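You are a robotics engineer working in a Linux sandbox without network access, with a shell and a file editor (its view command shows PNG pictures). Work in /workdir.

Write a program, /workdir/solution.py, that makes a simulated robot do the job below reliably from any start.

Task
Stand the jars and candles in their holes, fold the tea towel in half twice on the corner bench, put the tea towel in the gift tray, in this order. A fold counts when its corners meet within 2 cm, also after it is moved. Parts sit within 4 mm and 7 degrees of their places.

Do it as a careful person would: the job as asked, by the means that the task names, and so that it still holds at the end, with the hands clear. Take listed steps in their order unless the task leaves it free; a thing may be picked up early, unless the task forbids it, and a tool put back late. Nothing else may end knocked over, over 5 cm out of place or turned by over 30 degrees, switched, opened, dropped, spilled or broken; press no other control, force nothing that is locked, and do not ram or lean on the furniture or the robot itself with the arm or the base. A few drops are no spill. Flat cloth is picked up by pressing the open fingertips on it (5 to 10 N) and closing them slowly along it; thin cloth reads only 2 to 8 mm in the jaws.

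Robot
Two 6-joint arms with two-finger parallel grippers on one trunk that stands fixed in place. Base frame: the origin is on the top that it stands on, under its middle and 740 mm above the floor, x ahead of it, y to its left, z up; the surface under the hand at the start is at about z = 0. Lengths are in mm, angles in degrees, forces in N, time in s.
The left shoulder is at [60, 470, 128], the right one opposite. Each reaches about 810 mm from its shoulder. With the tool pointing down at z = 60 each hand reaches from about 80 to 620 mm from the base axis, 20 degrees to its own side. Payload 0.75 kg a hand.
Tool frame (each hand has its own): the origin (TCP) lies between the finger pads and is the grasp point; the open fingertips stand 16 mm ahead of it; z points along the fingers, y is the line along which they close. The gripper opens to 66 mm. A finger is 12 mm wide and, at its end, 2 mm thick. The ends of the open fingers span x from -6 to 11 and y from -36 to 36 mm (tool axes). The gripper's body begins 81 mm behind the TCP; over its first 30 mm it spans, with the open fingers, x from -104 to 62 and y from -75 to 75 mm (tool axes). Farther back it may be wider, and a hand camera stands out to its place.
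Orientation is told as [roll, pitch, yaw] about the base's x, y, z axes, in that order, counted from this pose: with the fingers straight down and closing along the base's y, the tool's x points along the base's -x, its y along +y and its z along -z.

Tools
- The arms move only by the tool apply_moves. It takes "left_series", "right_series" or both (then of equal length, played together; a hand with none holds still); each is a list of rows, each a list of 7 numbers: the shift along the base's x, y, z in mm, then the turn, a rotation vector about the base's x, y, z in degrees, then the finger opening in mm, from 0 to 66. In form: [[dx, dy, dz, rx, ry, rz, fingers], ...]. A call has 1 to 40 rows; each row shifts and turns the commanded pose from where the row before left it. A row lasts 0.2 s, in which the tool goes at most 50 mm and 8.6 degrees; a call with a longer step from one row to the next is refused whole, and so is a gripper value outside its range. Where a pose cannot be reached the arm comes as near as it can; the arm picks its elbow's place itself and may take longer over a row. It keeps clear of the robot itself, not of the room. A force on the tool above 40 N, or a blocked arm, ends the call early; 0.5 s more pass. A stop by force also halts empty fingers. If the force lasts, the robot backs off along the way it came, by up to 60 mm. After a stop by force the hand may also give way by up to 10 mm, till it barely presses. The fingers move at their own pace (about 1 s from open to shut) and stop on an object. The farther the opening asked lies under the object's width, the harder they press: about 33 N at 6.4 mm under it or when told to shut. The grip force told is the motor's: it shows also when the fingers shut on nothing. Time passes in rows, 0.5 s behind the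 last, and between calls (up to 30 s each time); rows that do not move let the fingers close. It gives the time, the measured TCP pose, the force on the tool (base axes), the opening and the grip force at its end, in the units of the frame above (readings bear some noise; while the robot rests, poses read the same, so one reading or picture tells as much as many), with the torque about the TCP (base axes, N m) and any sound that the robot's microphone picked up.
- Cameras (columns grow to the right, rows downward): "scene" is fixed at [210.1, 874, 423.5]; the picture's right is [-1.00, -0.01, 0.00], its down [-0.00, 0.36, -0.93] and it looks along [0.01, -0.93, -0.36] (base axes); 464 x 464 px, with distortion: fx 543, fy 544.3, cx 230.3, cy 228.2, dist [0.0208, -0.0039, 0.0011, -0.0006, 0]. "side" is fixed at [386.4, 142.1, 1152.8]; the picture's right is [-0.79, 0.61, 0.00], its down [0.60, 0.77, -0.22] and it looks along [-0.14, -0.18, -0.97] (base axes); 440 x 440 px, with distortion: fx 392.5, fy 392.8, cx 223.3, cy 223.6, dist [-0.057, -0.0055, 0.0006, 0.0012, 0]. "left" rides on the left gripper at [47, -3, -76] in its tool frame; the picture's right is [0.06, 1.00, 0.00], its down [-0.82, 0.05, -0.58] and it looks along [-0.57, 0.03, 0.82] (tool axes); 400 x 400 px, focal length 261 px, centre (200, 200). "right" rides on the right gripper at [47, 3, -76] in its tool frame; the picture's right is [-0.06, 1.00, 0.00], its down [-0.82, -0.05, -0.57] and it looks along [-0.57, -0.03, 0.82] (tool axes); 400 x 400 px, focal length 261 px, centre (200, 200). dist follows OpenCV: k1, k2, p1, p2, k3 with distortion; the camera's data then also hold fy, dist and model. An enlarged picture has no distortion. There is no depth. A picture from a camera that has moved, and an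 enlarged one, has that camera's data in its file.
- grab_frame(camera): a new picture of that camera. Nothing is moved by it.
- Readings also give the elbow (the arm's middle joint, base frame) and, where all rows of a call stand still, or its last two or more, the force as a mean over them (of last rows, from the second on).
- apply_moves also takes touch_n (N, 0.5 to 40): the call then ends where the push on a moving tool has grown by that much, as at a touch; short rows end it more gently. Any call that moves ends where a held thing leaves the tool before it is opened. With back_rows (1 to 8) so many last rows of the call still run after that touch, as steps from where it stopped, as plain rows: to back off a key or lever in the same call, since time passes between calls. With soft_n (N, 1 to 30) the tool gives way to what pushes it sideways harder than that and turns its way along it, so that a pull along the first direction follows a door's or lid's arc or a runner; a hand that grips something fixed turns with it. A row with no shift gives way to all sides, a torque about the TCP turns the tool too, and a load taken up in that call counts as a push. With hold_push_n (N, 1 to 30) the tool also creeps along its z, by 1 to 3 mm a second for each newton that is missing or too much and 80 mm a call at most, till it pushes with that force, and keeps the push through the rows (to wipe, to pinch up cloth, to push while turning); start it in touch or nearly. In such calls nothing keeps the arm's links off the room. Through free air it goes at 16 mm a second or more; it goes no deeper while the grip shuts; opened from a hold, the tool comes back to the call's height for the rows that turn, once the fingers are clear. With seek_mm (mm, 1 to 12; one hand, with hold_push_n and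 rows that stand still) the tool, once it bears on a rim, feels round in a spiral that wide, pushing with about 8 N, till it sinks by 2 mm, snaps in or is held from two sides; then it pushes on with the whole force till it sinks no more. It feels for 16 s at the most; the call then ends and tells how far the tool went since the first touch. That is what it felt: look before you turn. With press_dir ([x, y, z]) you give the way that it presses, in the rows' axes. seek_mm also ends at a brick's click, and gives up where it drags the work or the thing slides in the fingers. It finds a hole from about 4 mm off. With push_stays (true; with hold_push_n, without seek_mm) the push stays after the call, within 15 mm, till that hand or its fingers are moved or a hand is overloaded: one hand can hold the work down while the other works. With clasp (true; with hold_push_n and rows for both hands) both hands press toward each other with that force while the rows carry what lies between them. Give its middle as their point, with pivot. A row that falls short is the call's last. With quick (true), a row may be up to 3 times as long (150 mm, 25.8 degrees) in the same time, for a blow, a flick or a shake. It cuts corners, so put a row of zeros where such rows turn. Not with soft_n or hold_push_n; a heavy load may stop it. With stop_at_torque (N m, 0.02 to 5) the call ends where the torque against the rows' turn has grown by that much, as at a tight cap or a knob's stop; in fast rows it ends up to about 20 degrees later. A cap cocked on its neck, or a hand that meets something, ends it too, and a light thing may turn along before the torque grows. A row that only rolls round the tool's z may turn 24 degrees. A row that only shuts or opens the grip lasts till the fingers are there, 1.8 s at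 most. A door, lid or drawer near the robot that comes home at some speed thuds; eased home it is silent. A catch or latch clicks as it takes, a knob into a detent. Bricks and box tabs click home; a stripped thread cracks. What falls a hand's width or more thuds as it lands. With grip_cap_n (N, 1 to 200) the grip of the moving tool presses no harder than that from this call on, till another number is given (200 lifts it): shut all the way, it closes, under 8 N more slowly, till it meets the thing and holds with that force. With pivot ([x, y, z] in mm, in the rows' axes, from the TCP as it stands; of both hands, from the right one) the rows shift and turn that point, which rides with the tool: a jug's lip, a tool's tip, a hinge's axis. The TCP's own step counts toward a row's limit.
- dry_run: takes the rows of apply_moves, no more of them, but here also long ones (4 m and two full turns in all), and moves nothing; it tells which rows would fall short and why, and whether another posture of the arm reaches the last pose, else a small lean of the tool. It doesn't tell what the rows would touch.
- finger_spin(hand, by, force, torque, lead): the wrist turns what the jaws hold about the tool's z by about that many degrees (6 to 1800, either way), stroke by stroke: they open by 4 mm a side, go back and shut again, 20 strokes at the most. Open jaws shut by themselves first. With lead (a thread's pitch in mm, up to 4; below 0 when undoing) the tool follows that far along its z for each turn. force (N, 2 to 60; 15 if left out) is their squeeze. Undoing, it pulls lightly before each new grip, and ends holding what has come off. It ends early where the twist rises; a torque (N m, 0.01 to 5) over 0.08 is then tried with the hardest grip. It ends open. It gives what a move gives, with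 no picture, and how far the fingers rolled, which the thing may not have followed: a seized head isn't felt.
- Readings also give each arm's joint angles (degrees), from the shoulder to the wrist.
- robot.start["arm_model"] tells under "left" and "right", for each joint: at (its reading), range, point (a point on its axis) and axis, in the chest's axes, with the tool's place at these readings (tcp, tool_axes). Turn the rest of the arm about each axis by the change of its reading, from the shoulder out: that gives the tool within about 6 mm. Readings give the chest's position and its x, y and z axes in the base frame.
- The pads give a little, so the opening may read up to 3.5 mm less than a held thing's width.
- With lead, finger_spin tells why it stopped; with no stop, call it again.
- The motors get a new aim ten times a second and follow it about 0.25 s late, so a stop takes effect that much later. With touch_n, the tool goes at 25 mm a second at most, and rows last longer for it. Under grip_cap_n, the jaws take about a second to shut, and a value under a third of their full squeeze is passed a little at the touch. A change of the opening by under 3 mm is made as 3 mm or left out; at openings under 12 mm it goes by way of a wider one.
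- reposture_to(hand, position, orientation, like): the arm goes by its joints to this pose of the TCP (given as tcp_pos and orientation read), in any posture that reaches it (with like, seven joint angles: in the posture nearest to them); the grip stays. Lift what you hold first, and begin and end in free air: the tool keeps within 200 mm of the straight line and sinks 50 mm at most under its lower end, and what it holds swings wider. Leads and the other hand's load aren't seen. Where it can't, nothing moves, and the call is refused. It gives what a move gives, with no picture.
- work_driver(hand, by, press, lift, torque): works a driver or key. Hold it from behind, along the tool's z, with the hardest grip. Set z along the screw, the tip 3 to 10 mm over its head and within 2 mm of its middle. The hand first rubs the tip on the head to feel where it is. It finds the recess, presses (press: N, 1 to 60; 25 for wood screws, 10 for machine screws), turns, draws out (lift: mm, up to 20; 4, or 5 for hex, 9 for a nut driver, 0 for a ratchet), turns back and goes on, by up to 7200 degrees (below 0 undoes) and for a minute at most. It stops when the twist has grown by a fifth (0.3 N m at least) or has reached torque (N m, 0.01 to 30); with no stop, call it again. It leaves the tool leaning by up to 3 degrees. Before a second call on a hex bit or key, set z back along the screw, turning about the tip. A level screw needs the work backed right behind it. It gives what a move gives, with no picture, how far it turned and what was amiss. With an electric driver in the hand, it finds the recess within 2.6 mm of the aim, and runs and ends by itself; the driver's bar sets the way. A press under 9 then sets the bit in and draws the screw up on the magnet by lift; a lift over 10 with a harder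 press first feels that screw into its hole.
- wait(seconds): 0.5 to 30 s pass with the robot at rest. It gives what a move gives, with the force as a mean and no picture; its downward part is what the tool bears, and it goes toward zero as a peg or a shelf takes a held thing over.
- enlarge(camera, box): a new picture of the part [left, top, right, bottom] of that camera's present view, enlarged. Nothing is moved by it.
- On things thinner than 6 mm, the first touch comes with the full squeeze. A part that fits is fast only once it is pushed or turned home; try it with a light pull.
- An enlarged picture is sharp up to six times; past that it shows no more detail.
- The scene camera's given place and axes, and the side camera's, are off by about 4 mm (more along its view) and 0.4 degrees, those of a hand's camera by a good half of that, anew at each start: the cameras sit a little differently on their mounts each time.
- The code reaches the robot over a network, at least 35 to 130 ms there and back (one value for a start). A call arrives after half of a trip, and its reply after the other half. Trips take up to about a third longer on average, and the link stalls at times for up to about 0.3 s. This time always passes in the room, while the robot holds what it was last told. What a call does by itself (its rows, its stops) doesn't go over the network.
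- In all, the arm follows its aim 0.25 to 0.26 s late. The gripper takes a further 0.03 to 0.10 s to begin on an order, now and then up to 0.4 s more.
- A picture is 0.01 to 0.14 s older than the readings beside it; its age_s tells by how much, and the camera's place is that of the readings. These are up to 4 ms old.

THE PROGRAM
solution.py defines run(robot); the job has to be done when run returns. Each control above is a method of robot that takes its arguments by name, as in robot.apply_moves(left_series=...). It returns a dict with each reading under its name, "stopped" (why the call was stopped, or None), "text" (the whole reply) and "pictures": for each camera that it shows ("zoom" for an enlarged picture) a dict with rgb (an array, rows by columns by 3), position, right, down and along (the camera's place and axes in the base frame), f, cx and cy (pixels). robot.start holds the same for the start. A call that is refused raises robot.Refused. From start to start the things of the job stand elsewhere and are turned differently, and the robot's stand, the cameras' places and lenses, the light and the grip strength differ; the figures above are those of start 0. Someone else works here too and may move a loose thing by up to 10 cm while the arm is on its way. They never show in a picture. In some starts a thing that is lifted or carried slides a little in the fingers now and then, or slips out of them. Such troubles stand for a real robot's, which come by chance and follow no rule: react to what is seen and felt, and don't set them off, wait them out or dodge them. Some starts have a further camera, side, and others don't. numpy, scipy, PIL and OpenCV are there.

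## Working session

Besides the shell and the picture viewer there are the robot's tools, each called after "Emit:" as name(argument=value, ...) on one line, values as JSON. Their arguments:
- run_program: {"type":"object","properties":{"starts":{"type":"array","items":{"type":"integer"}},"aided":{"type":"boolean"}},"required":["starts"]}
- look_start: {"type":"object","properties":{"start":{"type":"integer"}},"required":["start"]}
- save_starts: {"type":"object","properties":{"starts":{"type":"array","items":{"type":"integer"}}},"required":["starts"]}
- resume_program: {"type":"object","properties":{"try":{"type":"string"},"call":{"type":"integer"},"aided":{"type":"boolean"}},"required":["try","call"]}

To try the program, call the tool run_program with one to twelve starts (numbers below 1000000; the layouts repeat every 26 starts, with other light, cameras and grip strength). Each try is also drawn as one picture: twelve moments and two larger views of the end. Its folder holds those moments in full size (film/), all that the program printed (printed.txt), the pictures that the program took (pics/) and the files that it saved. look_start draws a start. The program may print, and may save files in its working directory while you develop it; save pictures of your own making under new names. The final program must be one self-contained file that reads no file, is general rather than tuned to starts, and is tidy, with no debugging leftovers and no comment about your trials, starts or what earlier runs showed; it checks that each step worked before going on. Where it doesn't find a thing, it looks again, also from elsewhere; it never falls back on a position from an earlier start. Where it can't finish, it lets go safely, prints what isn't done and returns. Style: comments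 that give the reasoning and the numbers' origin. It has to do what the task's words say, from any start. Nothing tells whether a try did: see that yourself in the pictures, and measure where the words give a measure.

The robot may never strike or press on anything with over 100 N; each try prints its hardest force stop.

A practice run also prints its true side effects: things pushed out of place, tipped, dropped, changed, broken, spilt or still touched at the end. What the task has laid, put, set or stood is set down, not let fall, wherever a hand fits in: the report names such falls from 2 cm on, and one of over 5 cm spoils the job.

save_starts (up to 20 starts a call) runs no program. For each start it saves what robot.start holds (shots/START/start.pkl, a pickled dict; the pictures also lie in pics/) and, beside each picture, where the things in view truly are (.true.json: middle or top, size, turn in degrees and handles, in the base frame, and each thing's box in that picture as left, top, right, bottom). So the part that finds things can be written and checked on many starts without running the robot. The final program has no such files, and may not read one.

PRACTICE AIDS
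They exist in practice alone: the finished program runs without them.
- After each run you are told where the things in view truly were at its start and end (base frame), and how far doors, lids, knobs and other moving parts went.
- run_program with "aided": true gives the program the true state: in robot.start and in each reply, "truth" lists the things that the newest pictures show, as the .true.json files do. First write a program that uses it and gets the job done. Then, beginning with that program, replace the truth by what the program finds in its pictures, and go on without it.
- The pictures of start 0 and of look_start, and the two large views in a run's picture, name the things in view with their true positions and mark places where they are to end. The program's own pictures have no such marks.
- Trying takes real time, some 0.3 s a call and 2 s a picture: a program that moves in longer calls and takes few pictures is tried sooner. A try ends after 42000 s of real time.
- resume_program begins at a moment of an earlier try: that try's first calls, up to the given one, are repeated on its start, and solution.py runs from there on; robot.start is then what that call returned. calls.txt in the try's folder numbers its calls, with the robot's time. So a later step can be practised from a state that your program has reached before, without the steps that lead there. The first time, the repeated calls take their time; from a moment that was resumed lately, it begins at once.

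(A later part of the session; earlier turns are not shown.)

```bash
cd /workdir && cat src/88_stow* exp/base.py exp/e11.py exp/k6.py
```

```text
# ---------------------------------------------------------------- putting the towel in the tray

class Scoop:
    """The hands' poses for taking the folded towel by the middle of the end that has the creases.

    `edge` is that middle and `angle` points from there along the towel. The right hand keeps its
    lean from first to last, so that the towel hangs square from it."""

    DEPTH, LEAN = 22, 20
    # Along and above `edge`. The hem is drawn in over the bay's rim, which bends all layers to trail,
    # so that none tucks under; from then on the towel is kept just taut.
    LAYING = ((265, 270), (265, 200), (225, 178), (185, 165), (150, 153), (112, 130), (80, 94), (48, 48), (25, 19))

    def __init__(self, edge, angle):
        self.edge, self.angle = edge, angle

    def left(self, along, inside, height, roll, lean):
        """The left hand that far inside the second fold, which lies 70 mm beside the middle."""
        place = self.edge + along * toward(self.angle) + (70 - inside) * toward(self.angle + 90) + height * UP
        return {LEFT: tipped(LEFT, place, self.angle, roll, [lean])}

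    def right(self, along, height, roll, opening=0):
        place = self.edge + along * toward(self.angle) + height * UP
        return {RIGHT: tipped(RIGHT, place, self.angle, roll, [self.LEAN], opening)}

    def at_corner(self, bite, opening):
        """One finger `bite` inside the crease; the roll brings the other down beside the stack, onto the bench."""
        return self.left(bite - opening / 2, 11, 3, 9, 15)

    def raised(self, bite, height=42):
        return self.left(bite, 17, height, -15, 35)

    def under(self, along, height=5, opening=66):
        return self.right(along, height, 52, opening)

    def entry(self, along):
        """The right hand near the raised corner, where the gap under the towel is widest."""
        return Scoop(self.edge + 20 * toward(self.angle + 90), self.angle).under(along)

    def lifting(self):
        """Up and over the towel, so that it is hardly dragged."""
        return [self.right(*step) for step in ((32, 22, 46), (42, 36, 40), (58, 68, 35), (75, 100, 30), (75, 165, 25), (50, 270, 20))]

    def taking(self):
        return [self.at_corner(26, 44), self.raised(26) | self.entry(-12), self.under(self.DEPTH), *self.lifting()]

    def layings(self):
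        """Ways to lay the towel down, as (cost, poses): best from far out, and with the held end laid flat.

        The last pose draws the fingers off it."""
        for hem, first_roll, last_roll in product((265, 250, 235), (0, 15, 30, 45), (30, 20, 10, 0)):
            rolls = np.interp(range(len(self.LAYING)), (1, 4, 7), (first_roll, first_roll / 2, last_roll))
            # Rolled fingers hold the hem out by 0.6 mm for each degree. It must not come down on the arm's own foot.
            poses = [self.right(min(along, hem - 0.6 * roll), height, roll)[RIGHT] for (along, height), roll in zip(self.LAYING, rolls)]
            poses.append(self.right(25 - 1.1 * last_roll, 85, last_roll)[RIGHT])
            line = self.edge + hem * toward(self.angle) + np.linspace(-70, 70, 9)[:, None] * toward(self.angle + 90)
            gap = box_distance((line - SHOULDER[RIGHT])[:, :2], vec(102, 102)).min()
            yield 0.4 * (265 - hem) + 0.2 * first_roll + 0.4 * (30 - last_roll) + 3 * max(35 - gap, 0), poses


class Packer(Folder):
    """Carries the folded towel into the tray's bay."""

    def laying(self):
        """The right hand's best poses for laying the towel in the bay, either way round."""
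        tray = self.eyes.tray
        ways = [way for angle in (tray.pose[2], tray.pose[2] + 180)
                for way in Scoop(tray.to_base(BAY_MIDDLE, 0) - LENGTH / 4 * toward(angle), angle).layings()]
        return [{RIGHT: pose} for pose in self.site.best_ways({RIGHT: ways}, 10)[0][RIGHT]]

    def scoop_lack(self, middle, angle):
        """How far the hands fall short of taking up a folded towel that lies so."""
        return self.site.lack(Scoop(middle - LENGTH / 4 * toward(angle + 90), angle + 90).taking(), 50)

    def turn_quarter(self, quarter):
        """Turns the folded towel so that its creases face the robot, where the hands can take it; gives it, or None."""
        poses = [(vec(x, y, 0), angle) for x in range(300, 441, 10) for y in range(-60, 121, 10) for angle in range(-100, -39, 5)]
        costs = [self.site.crowding(middle, angle, QUARTER_SIZE + 10) + 0.03 * abs(angle + 90) + 0.01 * norm(middle - quarter.middle)
                 for middle, angle in poses]
        # The cloth lags behind the fingers' turn by some 10 degrees.
        goal = cheapest(poses, costs, lambda pose: max(self.scoop_lack(pose[0], pose[1] + off) for off in (0, 12)))
        handles = {hand: SIDE[hand] * vec(-35, 70, 0) for hand in HANDS}
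        for _ in range(3):
            if not quarter or self.scoop_lack(quarter.middle, quarter.angle) < 3:
                return quarter
            start = quarter.middle, quarter.angle
            quarter = self.measure_quarter(*(goal if self.slide_to(QUARTER_SIZE, start, goal, handles) else start))
        return None

    def take_quarter(self, quarter, bite):
        """Takes all four layers in the right hand; gives the scoop.

        A finger only pushes a flat crease ahead of it. So the left hand first raises the corner
        at which all layers are one, and the finger goes in below."""
        body, angle, opening = self.body, quarter.angle + 90, bite + 18
        by_corner = lambda corner: Scoop(corner - 70 * toward(angle + 90), angle)
        body.travel({LEFT: lifted(by_corner(quarter.corner).at_corner(bite, opening)[LEFT], 70)}, opening=66, height=120)
        if (shift := self.view(LEFT).shift_from(quarter.cloth, quarter.corner)) is None:
            raise Slip
        corner, scoop = by_corner(quarter.corner + shift), Scoop(quarter.crease + shift, angle)
        self.sweep(corner.at_corner(bite, opening), opening, toward(angle))
        self.carry([corner.raised(bite)], speed=80)
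        body.travel(scoop.under(-25, 50), opening=66, height=100)
        self.come_down(scoop.entry(-12))
        self.carry([scoop.entry(scoop.DEPTH), scoop.under(scoop.DEPTH)], speed=60)
        self.carry([scoop.under(scoop.DEPTH, 8) | corner.raised(bite, 30)], speed=60, rest=0)
        for opening in (53, 40, 30, 20, 12, 0):
            self.carry([scoop.under(scoop.DEPTH, 8, opening)], opening=opening, rest=0)
        body.fingers([RIGHT], [0, 0])
        # Four layers read 3 mm or more, the upper two alone 2.5 mm or less.
        if body.arm[RIGHT].opening < 2.75:
            self.carry([scoop.under(scoop.DEPTH, 8, 30)], opening=30)
            self.carry([scoop.under(-20, 8, 30), scoop.under(-30, 70, 30)], speed=60)
            self.carry([corner.left(16, 11, 10, 3, 15)], speed=60)
            raise Slip
        body.fingers([LEFT], [24])
        self.carry([corner.left(24, -10, 90, -15, 35)], speed=100)
        body.park([LEFT])
        return scoop

    def lay_in_bay(self, scoop, steps):
        self.carry(scoop.lifting(), speed=100)
        if self.body.travel(steps[0], speed=140, rest=4):
            raise Slip
        self.carry(steps[1:-1], speed=90)
        self.body.fingers([RIGHT], [24])
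        self.carry(steps[-1:], speed=60)
        return self.measure_in_bay()

    def measure_in_bay(self):
        tray = self.eyes.tray
        return self.measure_quarter(tray.to_base(BAY_MIDDLE, 0), tray.pose[2] - 90, RIGHT, 12.0)

    def stow(self, quarter):
        """Puts the towel in the bay, as long as it lies neatly folded on the bench; gives it as it lies there, or None."""
        # A deeper bite gathers an arch even where the corner does not curl up, but draws the upper crease in.
        for bite in (26, 29, 32, 26, 38):
            quarter = quarter and quarter.neat and self.turn_quarter(quarter)
            if not (quarter and quarter.neat):
                break
            locate_tray(self.body, self.eyes)
            steps = self.laying()
            try:
                return self.lay_in_bay(self.take_quarter(quarter, bite), steps)
            except Slip:
                self.set_down()
                quarter = self.measure_quarter(quarter.middle, quarter.angle)
        return None

    def fold_and_stow(self):
        """Folds the towel and puts it in the bay; whatever spoils a fold, it is spread out anew."""
        for attempt in range(5):
            try:
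                if stowed := self.stow(self.fold_again(self.fold_once(strict=attempt < 2))):
                    return stowed
            except Slip:
                self.set_down()
        raise Trouble("the tea towel cannot be folded neatly")
def startno(): return int(os.getcwd().split('start')[-1])
def setup(robot,cal=None):
    global S,b,e,L,R
    S=Spy(robot); b=Body(S); L,R=b.arm[LEFT],b.arm[RIGHT]
    if cal is None:
        e=Eyes(b); survey_arms(b,e); save_cal(); return
    st=pickle.load(open('/workdir/shots/0/start.pkl','rb'))
    e=Eyes.__new__(Eyes); e.body,e.robot=b,S; e.survey=Survey(b); _f=type('F',(),{'start':st}); e.room=Eyes(Body(_f)).room
    e.mount,e.tint,e.survey.covariance,tp,terms=pickle.load(open(f'/workdir/runs/{cal}_start{startno()}/cal.pkl','rb'))[:5]
    e.survey.tray=Tray(tp); S.start=dict(S.start); S.start['pictures']={h:st['pictures'][h] for h in HANDS}
    for h in HANDS: b.arm[h].bias.terms=terms[h]
    save_cal()
def save_cal():
    pickle.dump((e.mount,e.tint,e.survey.covariance,e.tray.pose,{h:b.arm[h].bias.terms for h in HANDS}),open(f'cal.pkl','wb'))
def keep(pic):
    pickle.dump(dict(hand=pic.hand,lens=(pic.lens.place,pic.lens.axes,pic.lens.focal,pic.lens.centre),tool=pic.tool,opening=b.arm[pic.hand].opening,tint=pic.tint,truth=S.truth),open(f'k{S.np:03d}.pkl','wb')); pic.n=S.np; return pic
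_look=Eyes.look
Eyes.look=lambda self,*a,**k: keep(_look(self,*a,**k))
def note(*a):
    with open('notes.txt','a') as f: print(f'#{S.n} t{S.clock:.0f}',*a,file=f)
def truth_line():
    try: C=S.corners()
    except Exception: return ''
    return ' '.join('(%d,%d,%d)'%tuple(c) for c in C)+' gaps '+str([int(norm(C[i]-C[j])) for i,j in((0,1),(3,2),(0,3),(1,2),(0,2),(1,3))])
_clook=ClothHands.look
def clook(self,*a,**k):
    c=_clook(self,*a,**k); note('LOOK',[p.n for p in c.pictures],truth_line()); return c
ClothHands.look=clook
def short(v):
    if isinstance(v,dict): return '{'+', '.join(f'{str(k)[0]}:{short(x)}' for k,x in v.items())+'}'
    if isinstance(v,(list,tuple)): return '['+short(v[0])+('..' if len(v)>2 else ',')+short(v[-1])+']' if len(v)>1 else '['+''.join(map(short,v))+']'
    if isinstance(v,np.ndarray): return '' if v.ndim>1 else '('+','.join('%.0f'%x for x in v)+')' if v.ndim else '%.1f'%v
    if isinstance(v,float): return '%.1f'%v
    if isinstance(v,Corner): return f'C{v.side}{short(v.at(0))}L{v.length:.0f}'
    if isinstance(v,Half): return 'Half'+short(v.middle)+'a%.0f n%d miss%.0f off%.1f c%.0f/%.0f'%(v.top.angle,len(v.top.own),v.miss,v.offset,v.crease[1],v.crease[-1])
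    if isinstance(v,Part): return v.kind+short(v.middle)+('L%.0f'%heading(v.axis) if v.lying else '')
    if isinstance(v,Layer): return f'Layer{short(v.origin)}a{v.angle:.1f}n{len(v.own)}s{v.shear:.1f}'
    return str(v) if isinstance(v,(int,str,bool,np.bool_,type(None))) else type(v).__name__
def spy(cls,*names):
    for name in names:
        def make(f,name=name):
            def g(self,*a,**k):
                r=f(self,*a,**k); note(name,*map(short,a),'->',short(r),'open',L.opening,R.opening); return r
            return g
        setattr(cls,name,make(getattr(cls,name)))
_apply=Body.apply
def apply_(self,*a,**k):
    r=_apply(self,*a,**k)
    if r and 'as was asked' not in r: note('STOP',r[:90])
    if 'out of reach' in self.reply['text']: note('REACH',[l for l in self.reply['text'].split('\n') if 'out of reach' in l][0][:5],[l for l in self.reply['text'].split('\n') if 'out of reach' in l][0].split('(',1)[-1][:70])
    return r
Body.apply=apply_
_mh=Folder.measure_half
def mh(self,*a):
    r=_mh(self,*a); note('HALF',[S.np],short(r),truth_line()); return r
Folder.measure_half=mh
spy(Goods,'stand_up','wick_up','inspect')
spy(Packer,'take_quarter'); spy(Folder,'stretch','fold_across','fold_over'); spy(Spreader,'hang_out','widen','pull_apart','shake_out','open_ear'); spy(ClothHands,'set_down')
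_ss=ClothHands.shifts_seen
def ss(self,*a):
    r=_ss(self,*a); note('sight',[S.np],'->',short(r),'open',truth_line()); return r
ClothHands.shifts_seen=ss
_fl=Spreader.flat_layers
def fl(self,c):
    y=_fl(self,c)
    if y: note('FLAT',short(y),'up' if y[LEFT].face_up(c) else 'down','ears',[int(v.ear) for v in y.values()]); keep_site()
    return y
Spreader.flat_layers=fl
def slip_init(self,*a):
    import traceback; note('SLIP',[f.name for f in traceback.extract_stack()[-5:-1] if f.name not in('g',)],L.opening,R.opening)
Slip.__init__=slip_init
_mq=Folder.measure_quarter
def mq(self,*a):
    r=_mq(self,*a); note('QUARTER',[S.np],r and (short(r.middle),int(r.angle),int(r.width),int(r.length),float(round(r.fill,2))),truth_line()); return r
Folder.measure_quarter=mq
_bw=Site.best_ways
def bw(self,*a):
    r=_bw(self,*a)
    if r[1]>0.5: note('SHORT',list(a[0]),'%.0f'%r[1],[(int(joint_margin(h,*p[0])),int(min(self.room(h,q,a[1]) for q in p))) for h,p in r[0].items()])
    return r
Site.best_ways=bw
def keep_site(): save_cal(); pickle.dump(t.site.from_board,open('site.pkl','wb'))
def begin(robot,cal):
    global t,g
    setup(robot,cal); t=Packer(b,e); g=Goods(b,e,t.site)
    t.site.from_board=pickle.load(open(f'/workdir/runs/{cal}_start{startno()}/site.pkl','rb')); t.site.board=t.site.from_board<0; t.choose_lane(); keep_site()
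_ji=Job.__init__
def ji(self,robot):
    global b,e,t,g,L,R
    _ji(self,robot); b,e,t,g=self.body,self.eyes,self.towel,self.goods; L,R=b.arm[LEFT],b.arm[RIGHT]
Job.__init__=ji
_mr=Job.make_room
def mr(self): _mr(self); note('ROOM',self.tray_home,e.tray.pose,'board %d gap %d'%(t.site.board_edge,t.lane_gap)); keep_site()
Job.make_room=mr
_fs=Packer.fold_and_stow
def fs(self): note('PARTS DONE'); keep_site(); return _fs(self)
Packer.fold_and_stow=fs
def trouble_init(self,*a): Exception.__init__(self,*a); note('TROUBLE',*a)
Trouble.__init__=trouble_init
real_run=run
def whole(robot,parts=True):
    global S
    S=Spy(robot)
    if not parts: Goods.stand_all=lambda self:None
    real_run(S); note('END')
def last_seen(run,call):
    import re
    l=[x for x in open(f'/workdir/runs/{run}_start{startno()}/notes.txt') if ('QUARTER' in x or ' HALF ' in x) and int(x.split()[0][1:])<=call][-1]
    m=re.search(r"\((-?\d+),(-?\d+),0\)(?:', |a)(-?\d+)",l); return 'QUARTER' in l,vec(float(m.group(1)),float(m.group(2)),0),float(m.group(3))
def variant():
    import json
    q=json.load(open('/workdir/exp/queue.json')); json.dump(q[1:],open('/workdir/exp/queue.json','w')); note('VARIANT',q[0]); return q[0]
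RUN='148'; CALL={82:401,80:582,85:354,81:515}
def spans(h,cloth):
    top=h.top; span=lambda s,w: cloth.reach(s,w)+cloth.reach(s,-w)
    return [int(span(top.at(u,0),top.v)) for u in (15,30,97,170)],[int(span(top.at(97,v),top.u)) for v in (-110,0,110)]
_hi=Half.__init__
def hi(self,top,cloth): _hi(self,top,cloth); note('SPANS',*spans(self,cloth))
Half.__init__=hi
_gl=ClothHands.glide
def gl(self,paths,**k):
    note('glide',{h:(int(rotvec(p[-1][1]@p[0][1].T)[2]),round(float(-p[0][1][2,2]),2)) for h,p in paths.items()}); return _gl(self,paths,**k)
ClothHands.glide=gl
def run(robot):
    begin(robot,RUN); t.has_hung=True
    _,m,a=last_seen(RUN,CALL[startno()])
    t.stow(t.fold_again(t.measure_half(m,a+90))); note('END')
class Enough(BaseException): pass
_sv=Spreader.survey
def sv(self):
    if S.clock>1250: raise Enough
    return _sv(self)
Spreader.survey=sv
def run(robot):
    try: whole(robot)
    except Enough: note('ABORT')
```

```bash
cd /workdir && cat dev/t110.py && python3 dev/t110.py 146 148 149 150 151 152 153 2>&1 | tail -40; cat exp/e12.py; cat exp/spy.py 2>/dev/null | head -60; ls exp | tr '\n' ' '
```

```text
import sys,re,glob,numpy as np
def C(l):
    m=re.findall(r"\((-?\d+),(-?\d+),(-?\d+)\)",l[l.rfind('->') if False else 0:l.rfind(' gaps')]); return np.array(m[-4:],float)
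for d in sorted(sum([glob.glob(f'/workdir/runs/{r}_start*') for r in sys.argv[1:]],[])):
    try: L=open(d+'/notes.txt').read().split('\n')
    except: continue
    for i,l in enumerate(L):
        if ' fold_over ' in l and 'QUARTER' in L[i+1]:
            s=[x for x in L[:i] if ' sight ' in x][-2:]
            if len(s)<2 or 'gaps' not in s[0]: continue
            a=np.radians(float(re.search(r"\)a(-?\d+)",l).group(1))+90); R=np.array([[np.cos(a),np.sin(a),0],[-np.sin(a),np.cos(a),0],[0,0,1]])
            A,B,Q=C(s[0])@R.T,C(s[1])@R.T,C(L[i+1])@R.T
            f=lambda v:'(%3d,%3d)'%tuple(v)
            lo,hi=(2,3) if B[2,0]>B[3,0] else (3,2)
            print(d.split('/')[-1],'w%d'%(A[0,0]-A[2,0]),'c3-c2 before',f((A[3]-A[2])[:2]),'z',A[2:,2],'at90(z,y)',f((B[3]-B[2])[[2,1]]),'after',f((Q[3]-Q[2])[:2]),'| c1,c2,c3 - c0',f((Q[1]-Q[0])[:2]),f((Q[2]-Q[0])[:2]),f((Q[3]-Q[0])[:2]),'max %d'%max(np.linalg.norm(p-q) for p in Q for q in Q))
146_start52 w262 c3-c2 before (  0, -4) z [1. 1.] at90(z,y) ( -2,  1) after ( -3,  1) | c1,c2,c3 - c0 (  3, -1) ( -2, -4) ( -6, -3) max 10
146_start61 w274 c3-c2 before (  1,  2) z [2. 1.] at90(z,y) (  0,  0) after (-12,  4) | c1,c2,c3 - c0 ( -3,  0) (  0, -2) (-12,  1) max 12
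146_start62 w268 c3-c2 before ( -3, -2) z [2. 1.] at90(z,y) (  1, -2) after ( -4, -6) | c1,c2,c3 - c0 (  2, -2) (  9, -9) (  4,-16) max 18
146_start72 w257 c3-c2 before ( -3, -1) z [4. 4.] at90(z,y) (  2, -3) after ( -2, -2) | c1,c2,c3 - c0 (  4,  0) (  4, -3) (  1, -5) max 12
146_start73 w254 c3-c2 before (  1, -2) z [3. 1.] at90(z,y) ( -6,  3) after ( -9,  4) | c1,c2,c3 - c0 (  1,  0) (  5, -4) ( -3,  0) max 10
146_start74 w253 c3-c2 before (  0,  0) z [2. 1.] at90(z,y) ( -1,  0) after ( -3, -2) | c1,c2,c3 - c0 (  1,  1) (  5,-13) (  2,-16) max 18
146_start75 w258 c3-c2 before (  0, -2) z [2. 1.] at90(z,y) ( -2,  0) after ( -9,  0) | c1,c2,c3 - c0 (  3, -3) (  6,-10) ( -2,-10) max 14
146_start77 w266 c3-c2 before ( -4, -6) z [3. 4.] at90(z,y) (  2, -3) after ( -4,  2) | c1,c2,c3 - c0 (  2, -1) (  2,  0) ( -1,  2) max 6
148_start79 w260 c3-c2 before ( -3, -1) z [3. 2.] at90(z,y) (  1,  1) after ( -3,  1) | c1,c2,c3 - c0 (  4, -1) (-11,  0) (-14,  2) max 18
148_start80 w266 c3-c2 before ( -3, -2) z [1. 1.] at90(z,y) (  0,  1) after ( -4, -1) | c1,c2,c3 - c0 (  1,  1) ( -2,  4) ( -6,  2) max 8
148_start82 w244 c3-c2 before ( -1, -5) z [1. 2.] at90(z,y) (-10,  8) after (-21,  9) | c1,c2,c3 - c0 (  1,  1) ( -2, -5) (-24,  4) max 26
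148_start83 w266 c3-c2 before (  0, -2) z [4. 2.] at90(z,y) ( -3,  3) after ( -8,  0) | c1,c2,c3 - c0 (  3,  0) ( -1,  0) (-10,  0) max 13
148_start84 w268 c3-c2 before (  1, -5) z [2. 1.] at90(z,y) ( -4,  0) after (-12,  4) | c1,c2,c3 - c0 (  0,  2) (  0, -3) (-12,  0) max 13
148_start85 w262 c3-c2 before ( -1, -4) z [2. 1.] at90(z,y) ( -1,  0) after ( -3,  0) | c1,c2,c3 - c0 (  1, -2) (  1, -6) ( -2, -5) max 8
148_start86 w270 c3-c2 before ( -1, -3) z [3. 2.] at90(z,y) (  0,  0) after ( -4,  1) | c1,c2,c3 - c0 (  0,  0) ( -1, -8) ( -5, -6) max 11
150_start82 w273 c3-c2 before ( -1, -4) z [1. 2.] at90(z,y) ( -3,  0) after (-11,  1) | c1,c2,c3 - c0 (  0,  1) ( -5,  1) (-17,  3) max 19
152_start82 w271 c3-c2 before ( -2, -5) z [1. 2.] at90(z,y) (  0, -1) after ( -3, -1) | c1,c2,c3 - c0 (  0,  0) (-12,  4) (-15,  3) max 17
RUN='148'; CALL={82:401,80:582,85:354,81:515}
def run(robot):
    begin(robot,RUN); t.has_hung=True
    _,m,a=last_seen(RUN,CALL[startno()])
    half=t.turn_half(t.measure_half(m,a+90))
    if startno()==82:
        _c=t.carry
        def carry(steps,**k):
            if LEFT not in steps[0]: return _c(steps,**k)
            for st in ([steps] if len(steps)<3 else [steps[:len(steps)//2],steps[len(steps)//2:]]):
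                _c(st,**k); p=t.tip(LEFT); S.zoomat('scene',vec(p[0],p[1]+25,max(p[2]-25,15)),55 if p[2]<40 and p[0]<300 else 85); note('pic',S.np,short(turn_z(-half.angle)@(p-half.at(165,0))),L.opening,truth_line())
        t.carry=carry
        t.fold_over(half,5); t.measure_quarter(half.at(LENGTH/4,3*WIDTH/4),half.angle)
    else:
        p=half.at(9,10); flap=Flap(half.at,half.angle); S.zoomat('scene',p,45)
        t.touch_down({RIGHT:flap.right(9,2,2,5,15)},40,6); S.zoomat('scene',p,45); S.grab_frame(camera='right')
        for o in (32,24,16,0):
            b.apply({RIGHT:[vec(half.top.v*(4 if o else 8),0,0,0,o).tolist()]},hold_push_n=6); S.zoomat('scene',p,45); S.grab_frame(camera='right'); note(R.opening)
base.py common.py e1.py e10.py e11.py e12.py e2.py e3.py e4.py e5.py e6.py e7.py e8.py e9.py f1.py f2.py f3.py f4.py f5.py f6.py g1.py h1.py h2.py h3.py i1.py i2.py j1.py k1.py k2.py k3.py k4.py k5.py k6.py k7.py m1.py n1.py n2.py n3.py n4.py queue.json s1.py s2.py spy_parts.py spy_track.py 
```

```bash
cd /workdir && cat dev/build.py; tail -32 runs/148_start81/notes.txt | cut -c1-200
```

```text
import sys,glob
# build.py [exp.py]: concatenates src parts (+ an experiment / the dev wrapper) into solution.py
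parts=sorted(glob.glob('/workdir/src/*.py'))
txt=''.join(open(p).read() for p in parts)
for a in sys.argv[1:]:
    txt+="\n\nimport sys; sys.path.insert(0,'/workdir/dev')\nfrom devlib import *\n"+open(a).read()
if len(sys.argv)>1: txt+='''
_run=run
def run(robot):
    try: _run(robot)
    except Exception:
        import traceback; open('notes.txt','a').write('CRASH '+traceback.format_exc()[-900:]); print('crash')
'''
open('/workdir/solution.py','w').write(txt)
compile(txt,'solution.py','exec')
#513 t881 fold_across {l:Layer(211,-9,0)a5.6n11s-3.0, r:Layer(217,-10,0)a5.5n14s-0.4} -> (305,20,0) open 23.8 23.9
#515 t886 HALF [144] Half(298,19,0)a0 n9 miss16 off3.0 c198/190 (209,161,1) (205,154,5) (211,-122,4) (206,-117,1) gaps [9, 7, 278, 276, 283, 271]
#523 t915 HALF [145] Half(336,52,0)a-85 n9 miss8 off2.0 c195/194 (465,162,1) (461,163,6) (198,131,3) (200,131,1) gaps [6, 2, 266, 264, 268, 263]
#526 t920 sight [147] -> {l:(3,-1,0), r:(2,-0,0)} open (465,162,1) (461,163,6) (198,131,3) (200,131,1) gaps [6, 2, 266, 264, 268, 263]
#532 t932 SLIP ['fold_again', 'fold_over', 'sweep'] 65.9 0.0
#534 t935 set_down -> None open 65.9 44.5
#536 t939 HALF [148] Half(337,51,0)a-85 n8 miss41 off1.8 c196/179 (467,160,1) (462,162,6) (196,123,3) (198,123,1) gaps [7, 2, 271, 268, 273, 266]
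#541 t946 LOOK [149, 150, 151, 152] (467,160,1) (462,162,6) (196,123,3) (198,123,1) gaps [7, 2, 271, 268, 273, 266]
#546 t964 STOP stopped in row 8 (left hand): the held thing left the tool; the commanded pose is now the 
#552 t980 hang_out [C-1(438,159,0)L194,C1(209,127,0)L140] -> True open 44.1 43.9
#557 t985 LOOK [153, 154, 155, 156] (278,25,1) (455,118,11) (438,-111,7) (434,-84,4) gaps [200, 27, 190, 229, 210, 203]
#557 t985 pull_apart Cloth [C-1(285,11,0)L224..C1(374,-97,0)L145] -> False open 65.9 65.9
#568 t1024 shake_out Cloth [C-1(285,11,0)L224..C1(374,-97,0)L145] -> True open 43.7 65.9
#573 t1031 LOOK [157, 158, 159, 160] (311,179,1) (458,152,15) (322,-25,1) (281,-5,1) gaps [150, 45, 186, 223, 204, 237]
#579 t1047 pull_apart Cloth [C-1(297,160,0)L61..C1(533,114,0)L82] -> True open 0.0 0.0
#584 t1053 LOOK [161, 162, 163, 164] (192,148,1) (416,148,24) (352,-85,4) (204,-45,1) gaps [225, 153, 193, 242, 282, 287]
#590 t1070 pull_apart Cloth [C-1(186,129,0)L226..C-1(409,-53,0)L82] -> True open 0.0 0.0
#595 t1076 LOOK [165, 166, 167, 168] (158,140,1) (363,127,24) (336,-105,3) (152,-48,1) gaps [206, 192, 188, 234, 302, 275]
#601 t1093 pull_apart Cloth [C-1(150,122,0)L208..C-1(348,-108,0)L56] -> True open 0.0 0.0
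#606 t1099 LOOK [169, 170, 171, 172] (192,150,1) (419,148,19) (355,-98,6) (186,-42,1) gaps [227, 178, 192, 254, 296, 301]
#616 t1139 shake_out Cloth [C-1(184,131,0)L229..C-1(367,-98,0)L50] -> True open 43.5 65.4
#621 t1146 LOOK [173, 174, 175, 176] (180,-93,1) (334,42,3) (468,141,17) (283,38,1) gaps [204, 212, 166, 167, 371, 51]
#627 t1163 pull_apart Cloth [C-1(195,-103,0)L144,C1(307,98,0)L228] -> True open 0.0 0.0
#632 t1169 LOOK [177, 178, 179, 180] (130,-51,1) (317,58,3) (458,156,12) (266,52,5) gaps [216, 218, 170, 171, 388, 51]
#632 t1169 pull_apart Cloth [C-1(141,-64,0)L156,C1(283,111,0)L221] -> False open 65.9 65.9
#642 t1206 shake_out Cloth [C-1(141,-64,0)L156,C1(283,111,0)L221] -> True open 43.7 65.9
#647 t1212 LOOK [181, 182, 183, 184] (474,147,3) (235,-12,3) (169,18,2) (348,68,45) gaps [287, 190, 154, 72, 331, 144]
#653 t1229 pull_apart Cloth [C-1(182,4,0)L53] -> True open 0.0 0.0
#658 t1236 LOOK [185, 186, 187, 188] (466,144,6) (212,-55,11) (127,-37,2) (332,55,39) gaps [322, 227, 164, 87, 384, 165]
#658 t1236 pull_apart Cloth [C-1(133,-49,0)L60] -> False open 65.4 65.9
#668 t1273 shake_out Cloth [C-1(133,-49,0)L60] -> True open 43.7 65.9
#668 t1273 ABORT
```

```bash
cd /workdir && cat dev/t111.py; cat dev/off.py | head -40; cat runs/153_start81/notes.txt | cut -c1-180; cat runs/151_start81/notes.txt | cut -c1-180
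```

```text
import sys,re,os; sys.path.insert(0,'/workdir/dev')
from off import *
for d in sorted(sum([glob.glob(f'/workdir/runs/{r}_start*') for r in sys.argv[1:]],[])):
    r=d.split('/')[-1]
    for l in open(d+'/notes.txt'):
        m=re.search(r"HALF \[(\d+)\] Half\((-?\d+),(-?\d+),0\)a(-?\d+).*gaps \[\d+, \d+, (\d+), (\d+)",l)
        if m:
            cloth=Cloth([kept(r,int(m.group(1)))],4.0); top=top_layer(cloth,toward(float(m.group(4)))); h=Half(top,cloth)
            span=lambda s,w: cloth.reach(s,w)+cloth.reach(s,-w)
            print(r,m.group(1),'a',m.group(4),'n',len(top.own),'miss %2d'%h.miss,'true w',m.group(5),m.group(6),'|',[int(span(top.at(u,0),top.v)) for u in (15,30,97,170)],[int(span(top.at(97,v),top.u)) for v in (-110,0,110)],'area %.2f'%(cloth.mask.sum()/270/197))
import sys,pickle,glob,json; sys.path.insert(0,'/workdir/dev')
import numpy as np
_src=''.join(open(p).read() for p in sorted(glob.glob('/workdir/src/*.py')))
exec(compile(_src,'/workdir/dev/_all.py','exec')); open('/workdir/dev/_all.py','w').write(_src)
np.set_printoptions(precision=2,suppress=True,linewidth=200)
def ori2R(o): return Rotation.from_euler('xyz',o,degrees=True).as_matrix()@FINGERS_DOWN
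def rawpic(h,p,last,rgb=None,tint=None):
    ax=Rotation.from_matrix(np.array([p['right'],p['down'],p['along']]).T).as_matrix()
    return Picture(h,p['rgb'] if rgb is None else rgb,Lens(vec(p['position']),ax,p['f'],vec(p['cx'],p['cy'])),(vec(last[h+'_tcp_pos']),ori2R(last[h+'_orientation'])),last[h+'_opening'],tint)
def shot(s): return pickle.load(open(f'/workdir/shots/{s}/start.pkl','rb'))
def truth(s): return json.load(open(f'/workdir/shots/{s}/pics/000_scene.true.json'))['things']
class FakeRobot:
    def __init__(s,start): s.start=start
def mkeyes(st):
    b=Body(FakeRobot(shot(st%26) if isinstance(st,int) else st)); return b,Eyes(b)
def kept(run,n):
    d=pickle.load(open(f'/workdir/runs/{run}/k{n:03d}.pkl','rb')); rgb=cv2.imread(f'/workdir/runs/{run}/p{n:03d}.png')[:,:,::-1]
    p=Picture(d['hand'],rgb,Lens(*d['lens']),d['tool'],d['opening'],d['tint']); p.truth=d['truth']; return p
def towel_truth(p): return np.array([t for t in p.truth if t['name']=='tea towel'][0]['own_corners'])
def plan_rgb(p,plan,z=2): return np.clip(plan.draw(p.lens,p.rgb,z),0,255).astype(np.uint8)[:,:,::-1].copy()
def moves(run):
    f=open(f'/workdir/runs/{run}/moves.pkl','rb'); o=[]
    while True:
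        try: o.append(pickle.load(f))
        except EOFError: return o
def jac(h,q):
    fr,el,wr,tcp=links(h,q); s=-SIDE[h]
    ax=[s*fr[0][:,2],fr[1][:,1],fr[2][:,1],s*fr[3][:,2],fr[4][:,1],s*fr[5][:,2]]; pv=[SHOULDER[h]]*2+[el]+[wr]*3
    return np.array([vec(np.cross(a,tcp-p)/1000,a) for a,p in zip(ax,pv)]).T
#2 t888 HALF [1] Half(298,18,0)a0 n9 miss10 off3.5 c198/190 (209,161,1) (205,154,5) (211,-122,4) (206,-117,1) gaps [9, 7, 278, 276, 283, 271]
#10 t922 HALF [2] Half(337,51,0)a-86 n9 miss10 off2.0 c196/194 (479,156,1) (473,158,5) (196,135,4) (201,140,1) gaps [7, 7, 278, 277, 283, 272]
#22 t933 32.1
#25 t934 24.7
#28 t935 16.1
#31 t936 0.0
#2 t888 SPANS [282, 281, 280, 274] [192, 195, 199]
#2 t888 HALF [1] Half(298,18,0)a0 n9 miss11 off3.5 c198/190 (209,161,1) (205,154,5) (211,-122,4) (206,-117,1) gaps [9, 7, 278, 276, 283, 271]
#6 t906 glide {'left': (-90, 1.0), 'right': (-90, 1.0)}
#10 t921 SPANS [281, 280, 276, 273] [190, 191, 197]
#10 t921 HALF [2] Half(336,53,0)a-87 n9 miss9 off2.5 c197/192 (479,156,1) (473,159,5) (197,139,4) (201,144,1) gaps [7, 7, 278, 276, 282, 272]
#13 t925 sight [4] -> {l:(3,-1,0), r:(2,-3,0)} open (479,156,1) (473,159,5) (197,139,4) (201,144,1) gaps [7, 7, 278, 276, 282, 272]
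#19 t938 SLIP ['fold_again', 'fold_over', 'sweep'] 65.9 0.0
#21 t940 set_down -> None open 65.9 43.7
#23 t944 SPANS [281, 279, 271, 263] [184, 195, 197]
#23 t944 HALF [5] Half(334,52,0)a-88 n9 miss12 off2.5 c197/188 (479,152,1) (473,155,5) (196,137,4) (200,142,1) gaps [7, 7, 279, 277, 283, 273]
#26 t948 sight [7] -> {l:(3,-1,0), r:(1,0,0)} open (479,152,1) (473,155,5) (196,137,4) (200,142,1) gaps [7, 7, 279, 277, 283, 273]
#32 t960 SLIP ['fold_again', 'fold_over', 'sweep'] 65.9 0.0
#34 t963 set_down -> None open 65.9 44.3
#36 t967 SPANS [281, 279, 268, 255] [184, 195, 198]
#36 t967 HALF [8] Half(335,51,0)a-88 n8 miss12 off2.5 c197/186 (479,152,1) (473,155,5) (196,134,4) (200,139,1) gaps [7, 7, 279, 277, 283, 273]
#39 t971 sight [10] -> {l:(3,-1,0), r:(2,-2,0)} open (479,152,1) (473,155,5) (196,134,4) (200,139,1) gaps [7, 7, 279, 277, 283, 273]
#45 t983 SLIP ['fold_again', 'fold_over', 'sweep'] 65.9 0.0
#47 t986 set_down -> None open 65.9 43.9
#49 t990 SPANS [282, 279, 267, 251] [180, 194, 197]
#49 t990 HALF [11] Half(335,51,0)a-87 n8 miss11 off3.0 c197/185 (479,152,1) (473,155,5) (196,132,4) (200,137,1) gaps [7, 7, 279, 277, 283, 273]
#52 t994 sight [13] -> {l:(3,-1,0), r:(2,-2,0)} open (479,152,1) (473,155,5) (196,132,4) (200,137,1) gaps [7, 7, 279, 277, 283, 273]
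#58 t1006 SLIP ['fold_again', 'fold_over', 'sweep'] 65.9 0.0
#60 t1009 set_down -> None open 65.9 44.3
#62 t1013 SPANS [282, 279, 265, 247] [178, 194, 198]
#62 t1013 HALF [14] Half(336,51,0)a-87 n8 miss12 off3.0 c197/182 (479,152,1) (473,155,5) (196,130,4) (200,134,1) gaps [7, 6, 279, 278, 283, 273]
#62 t1013 END
```

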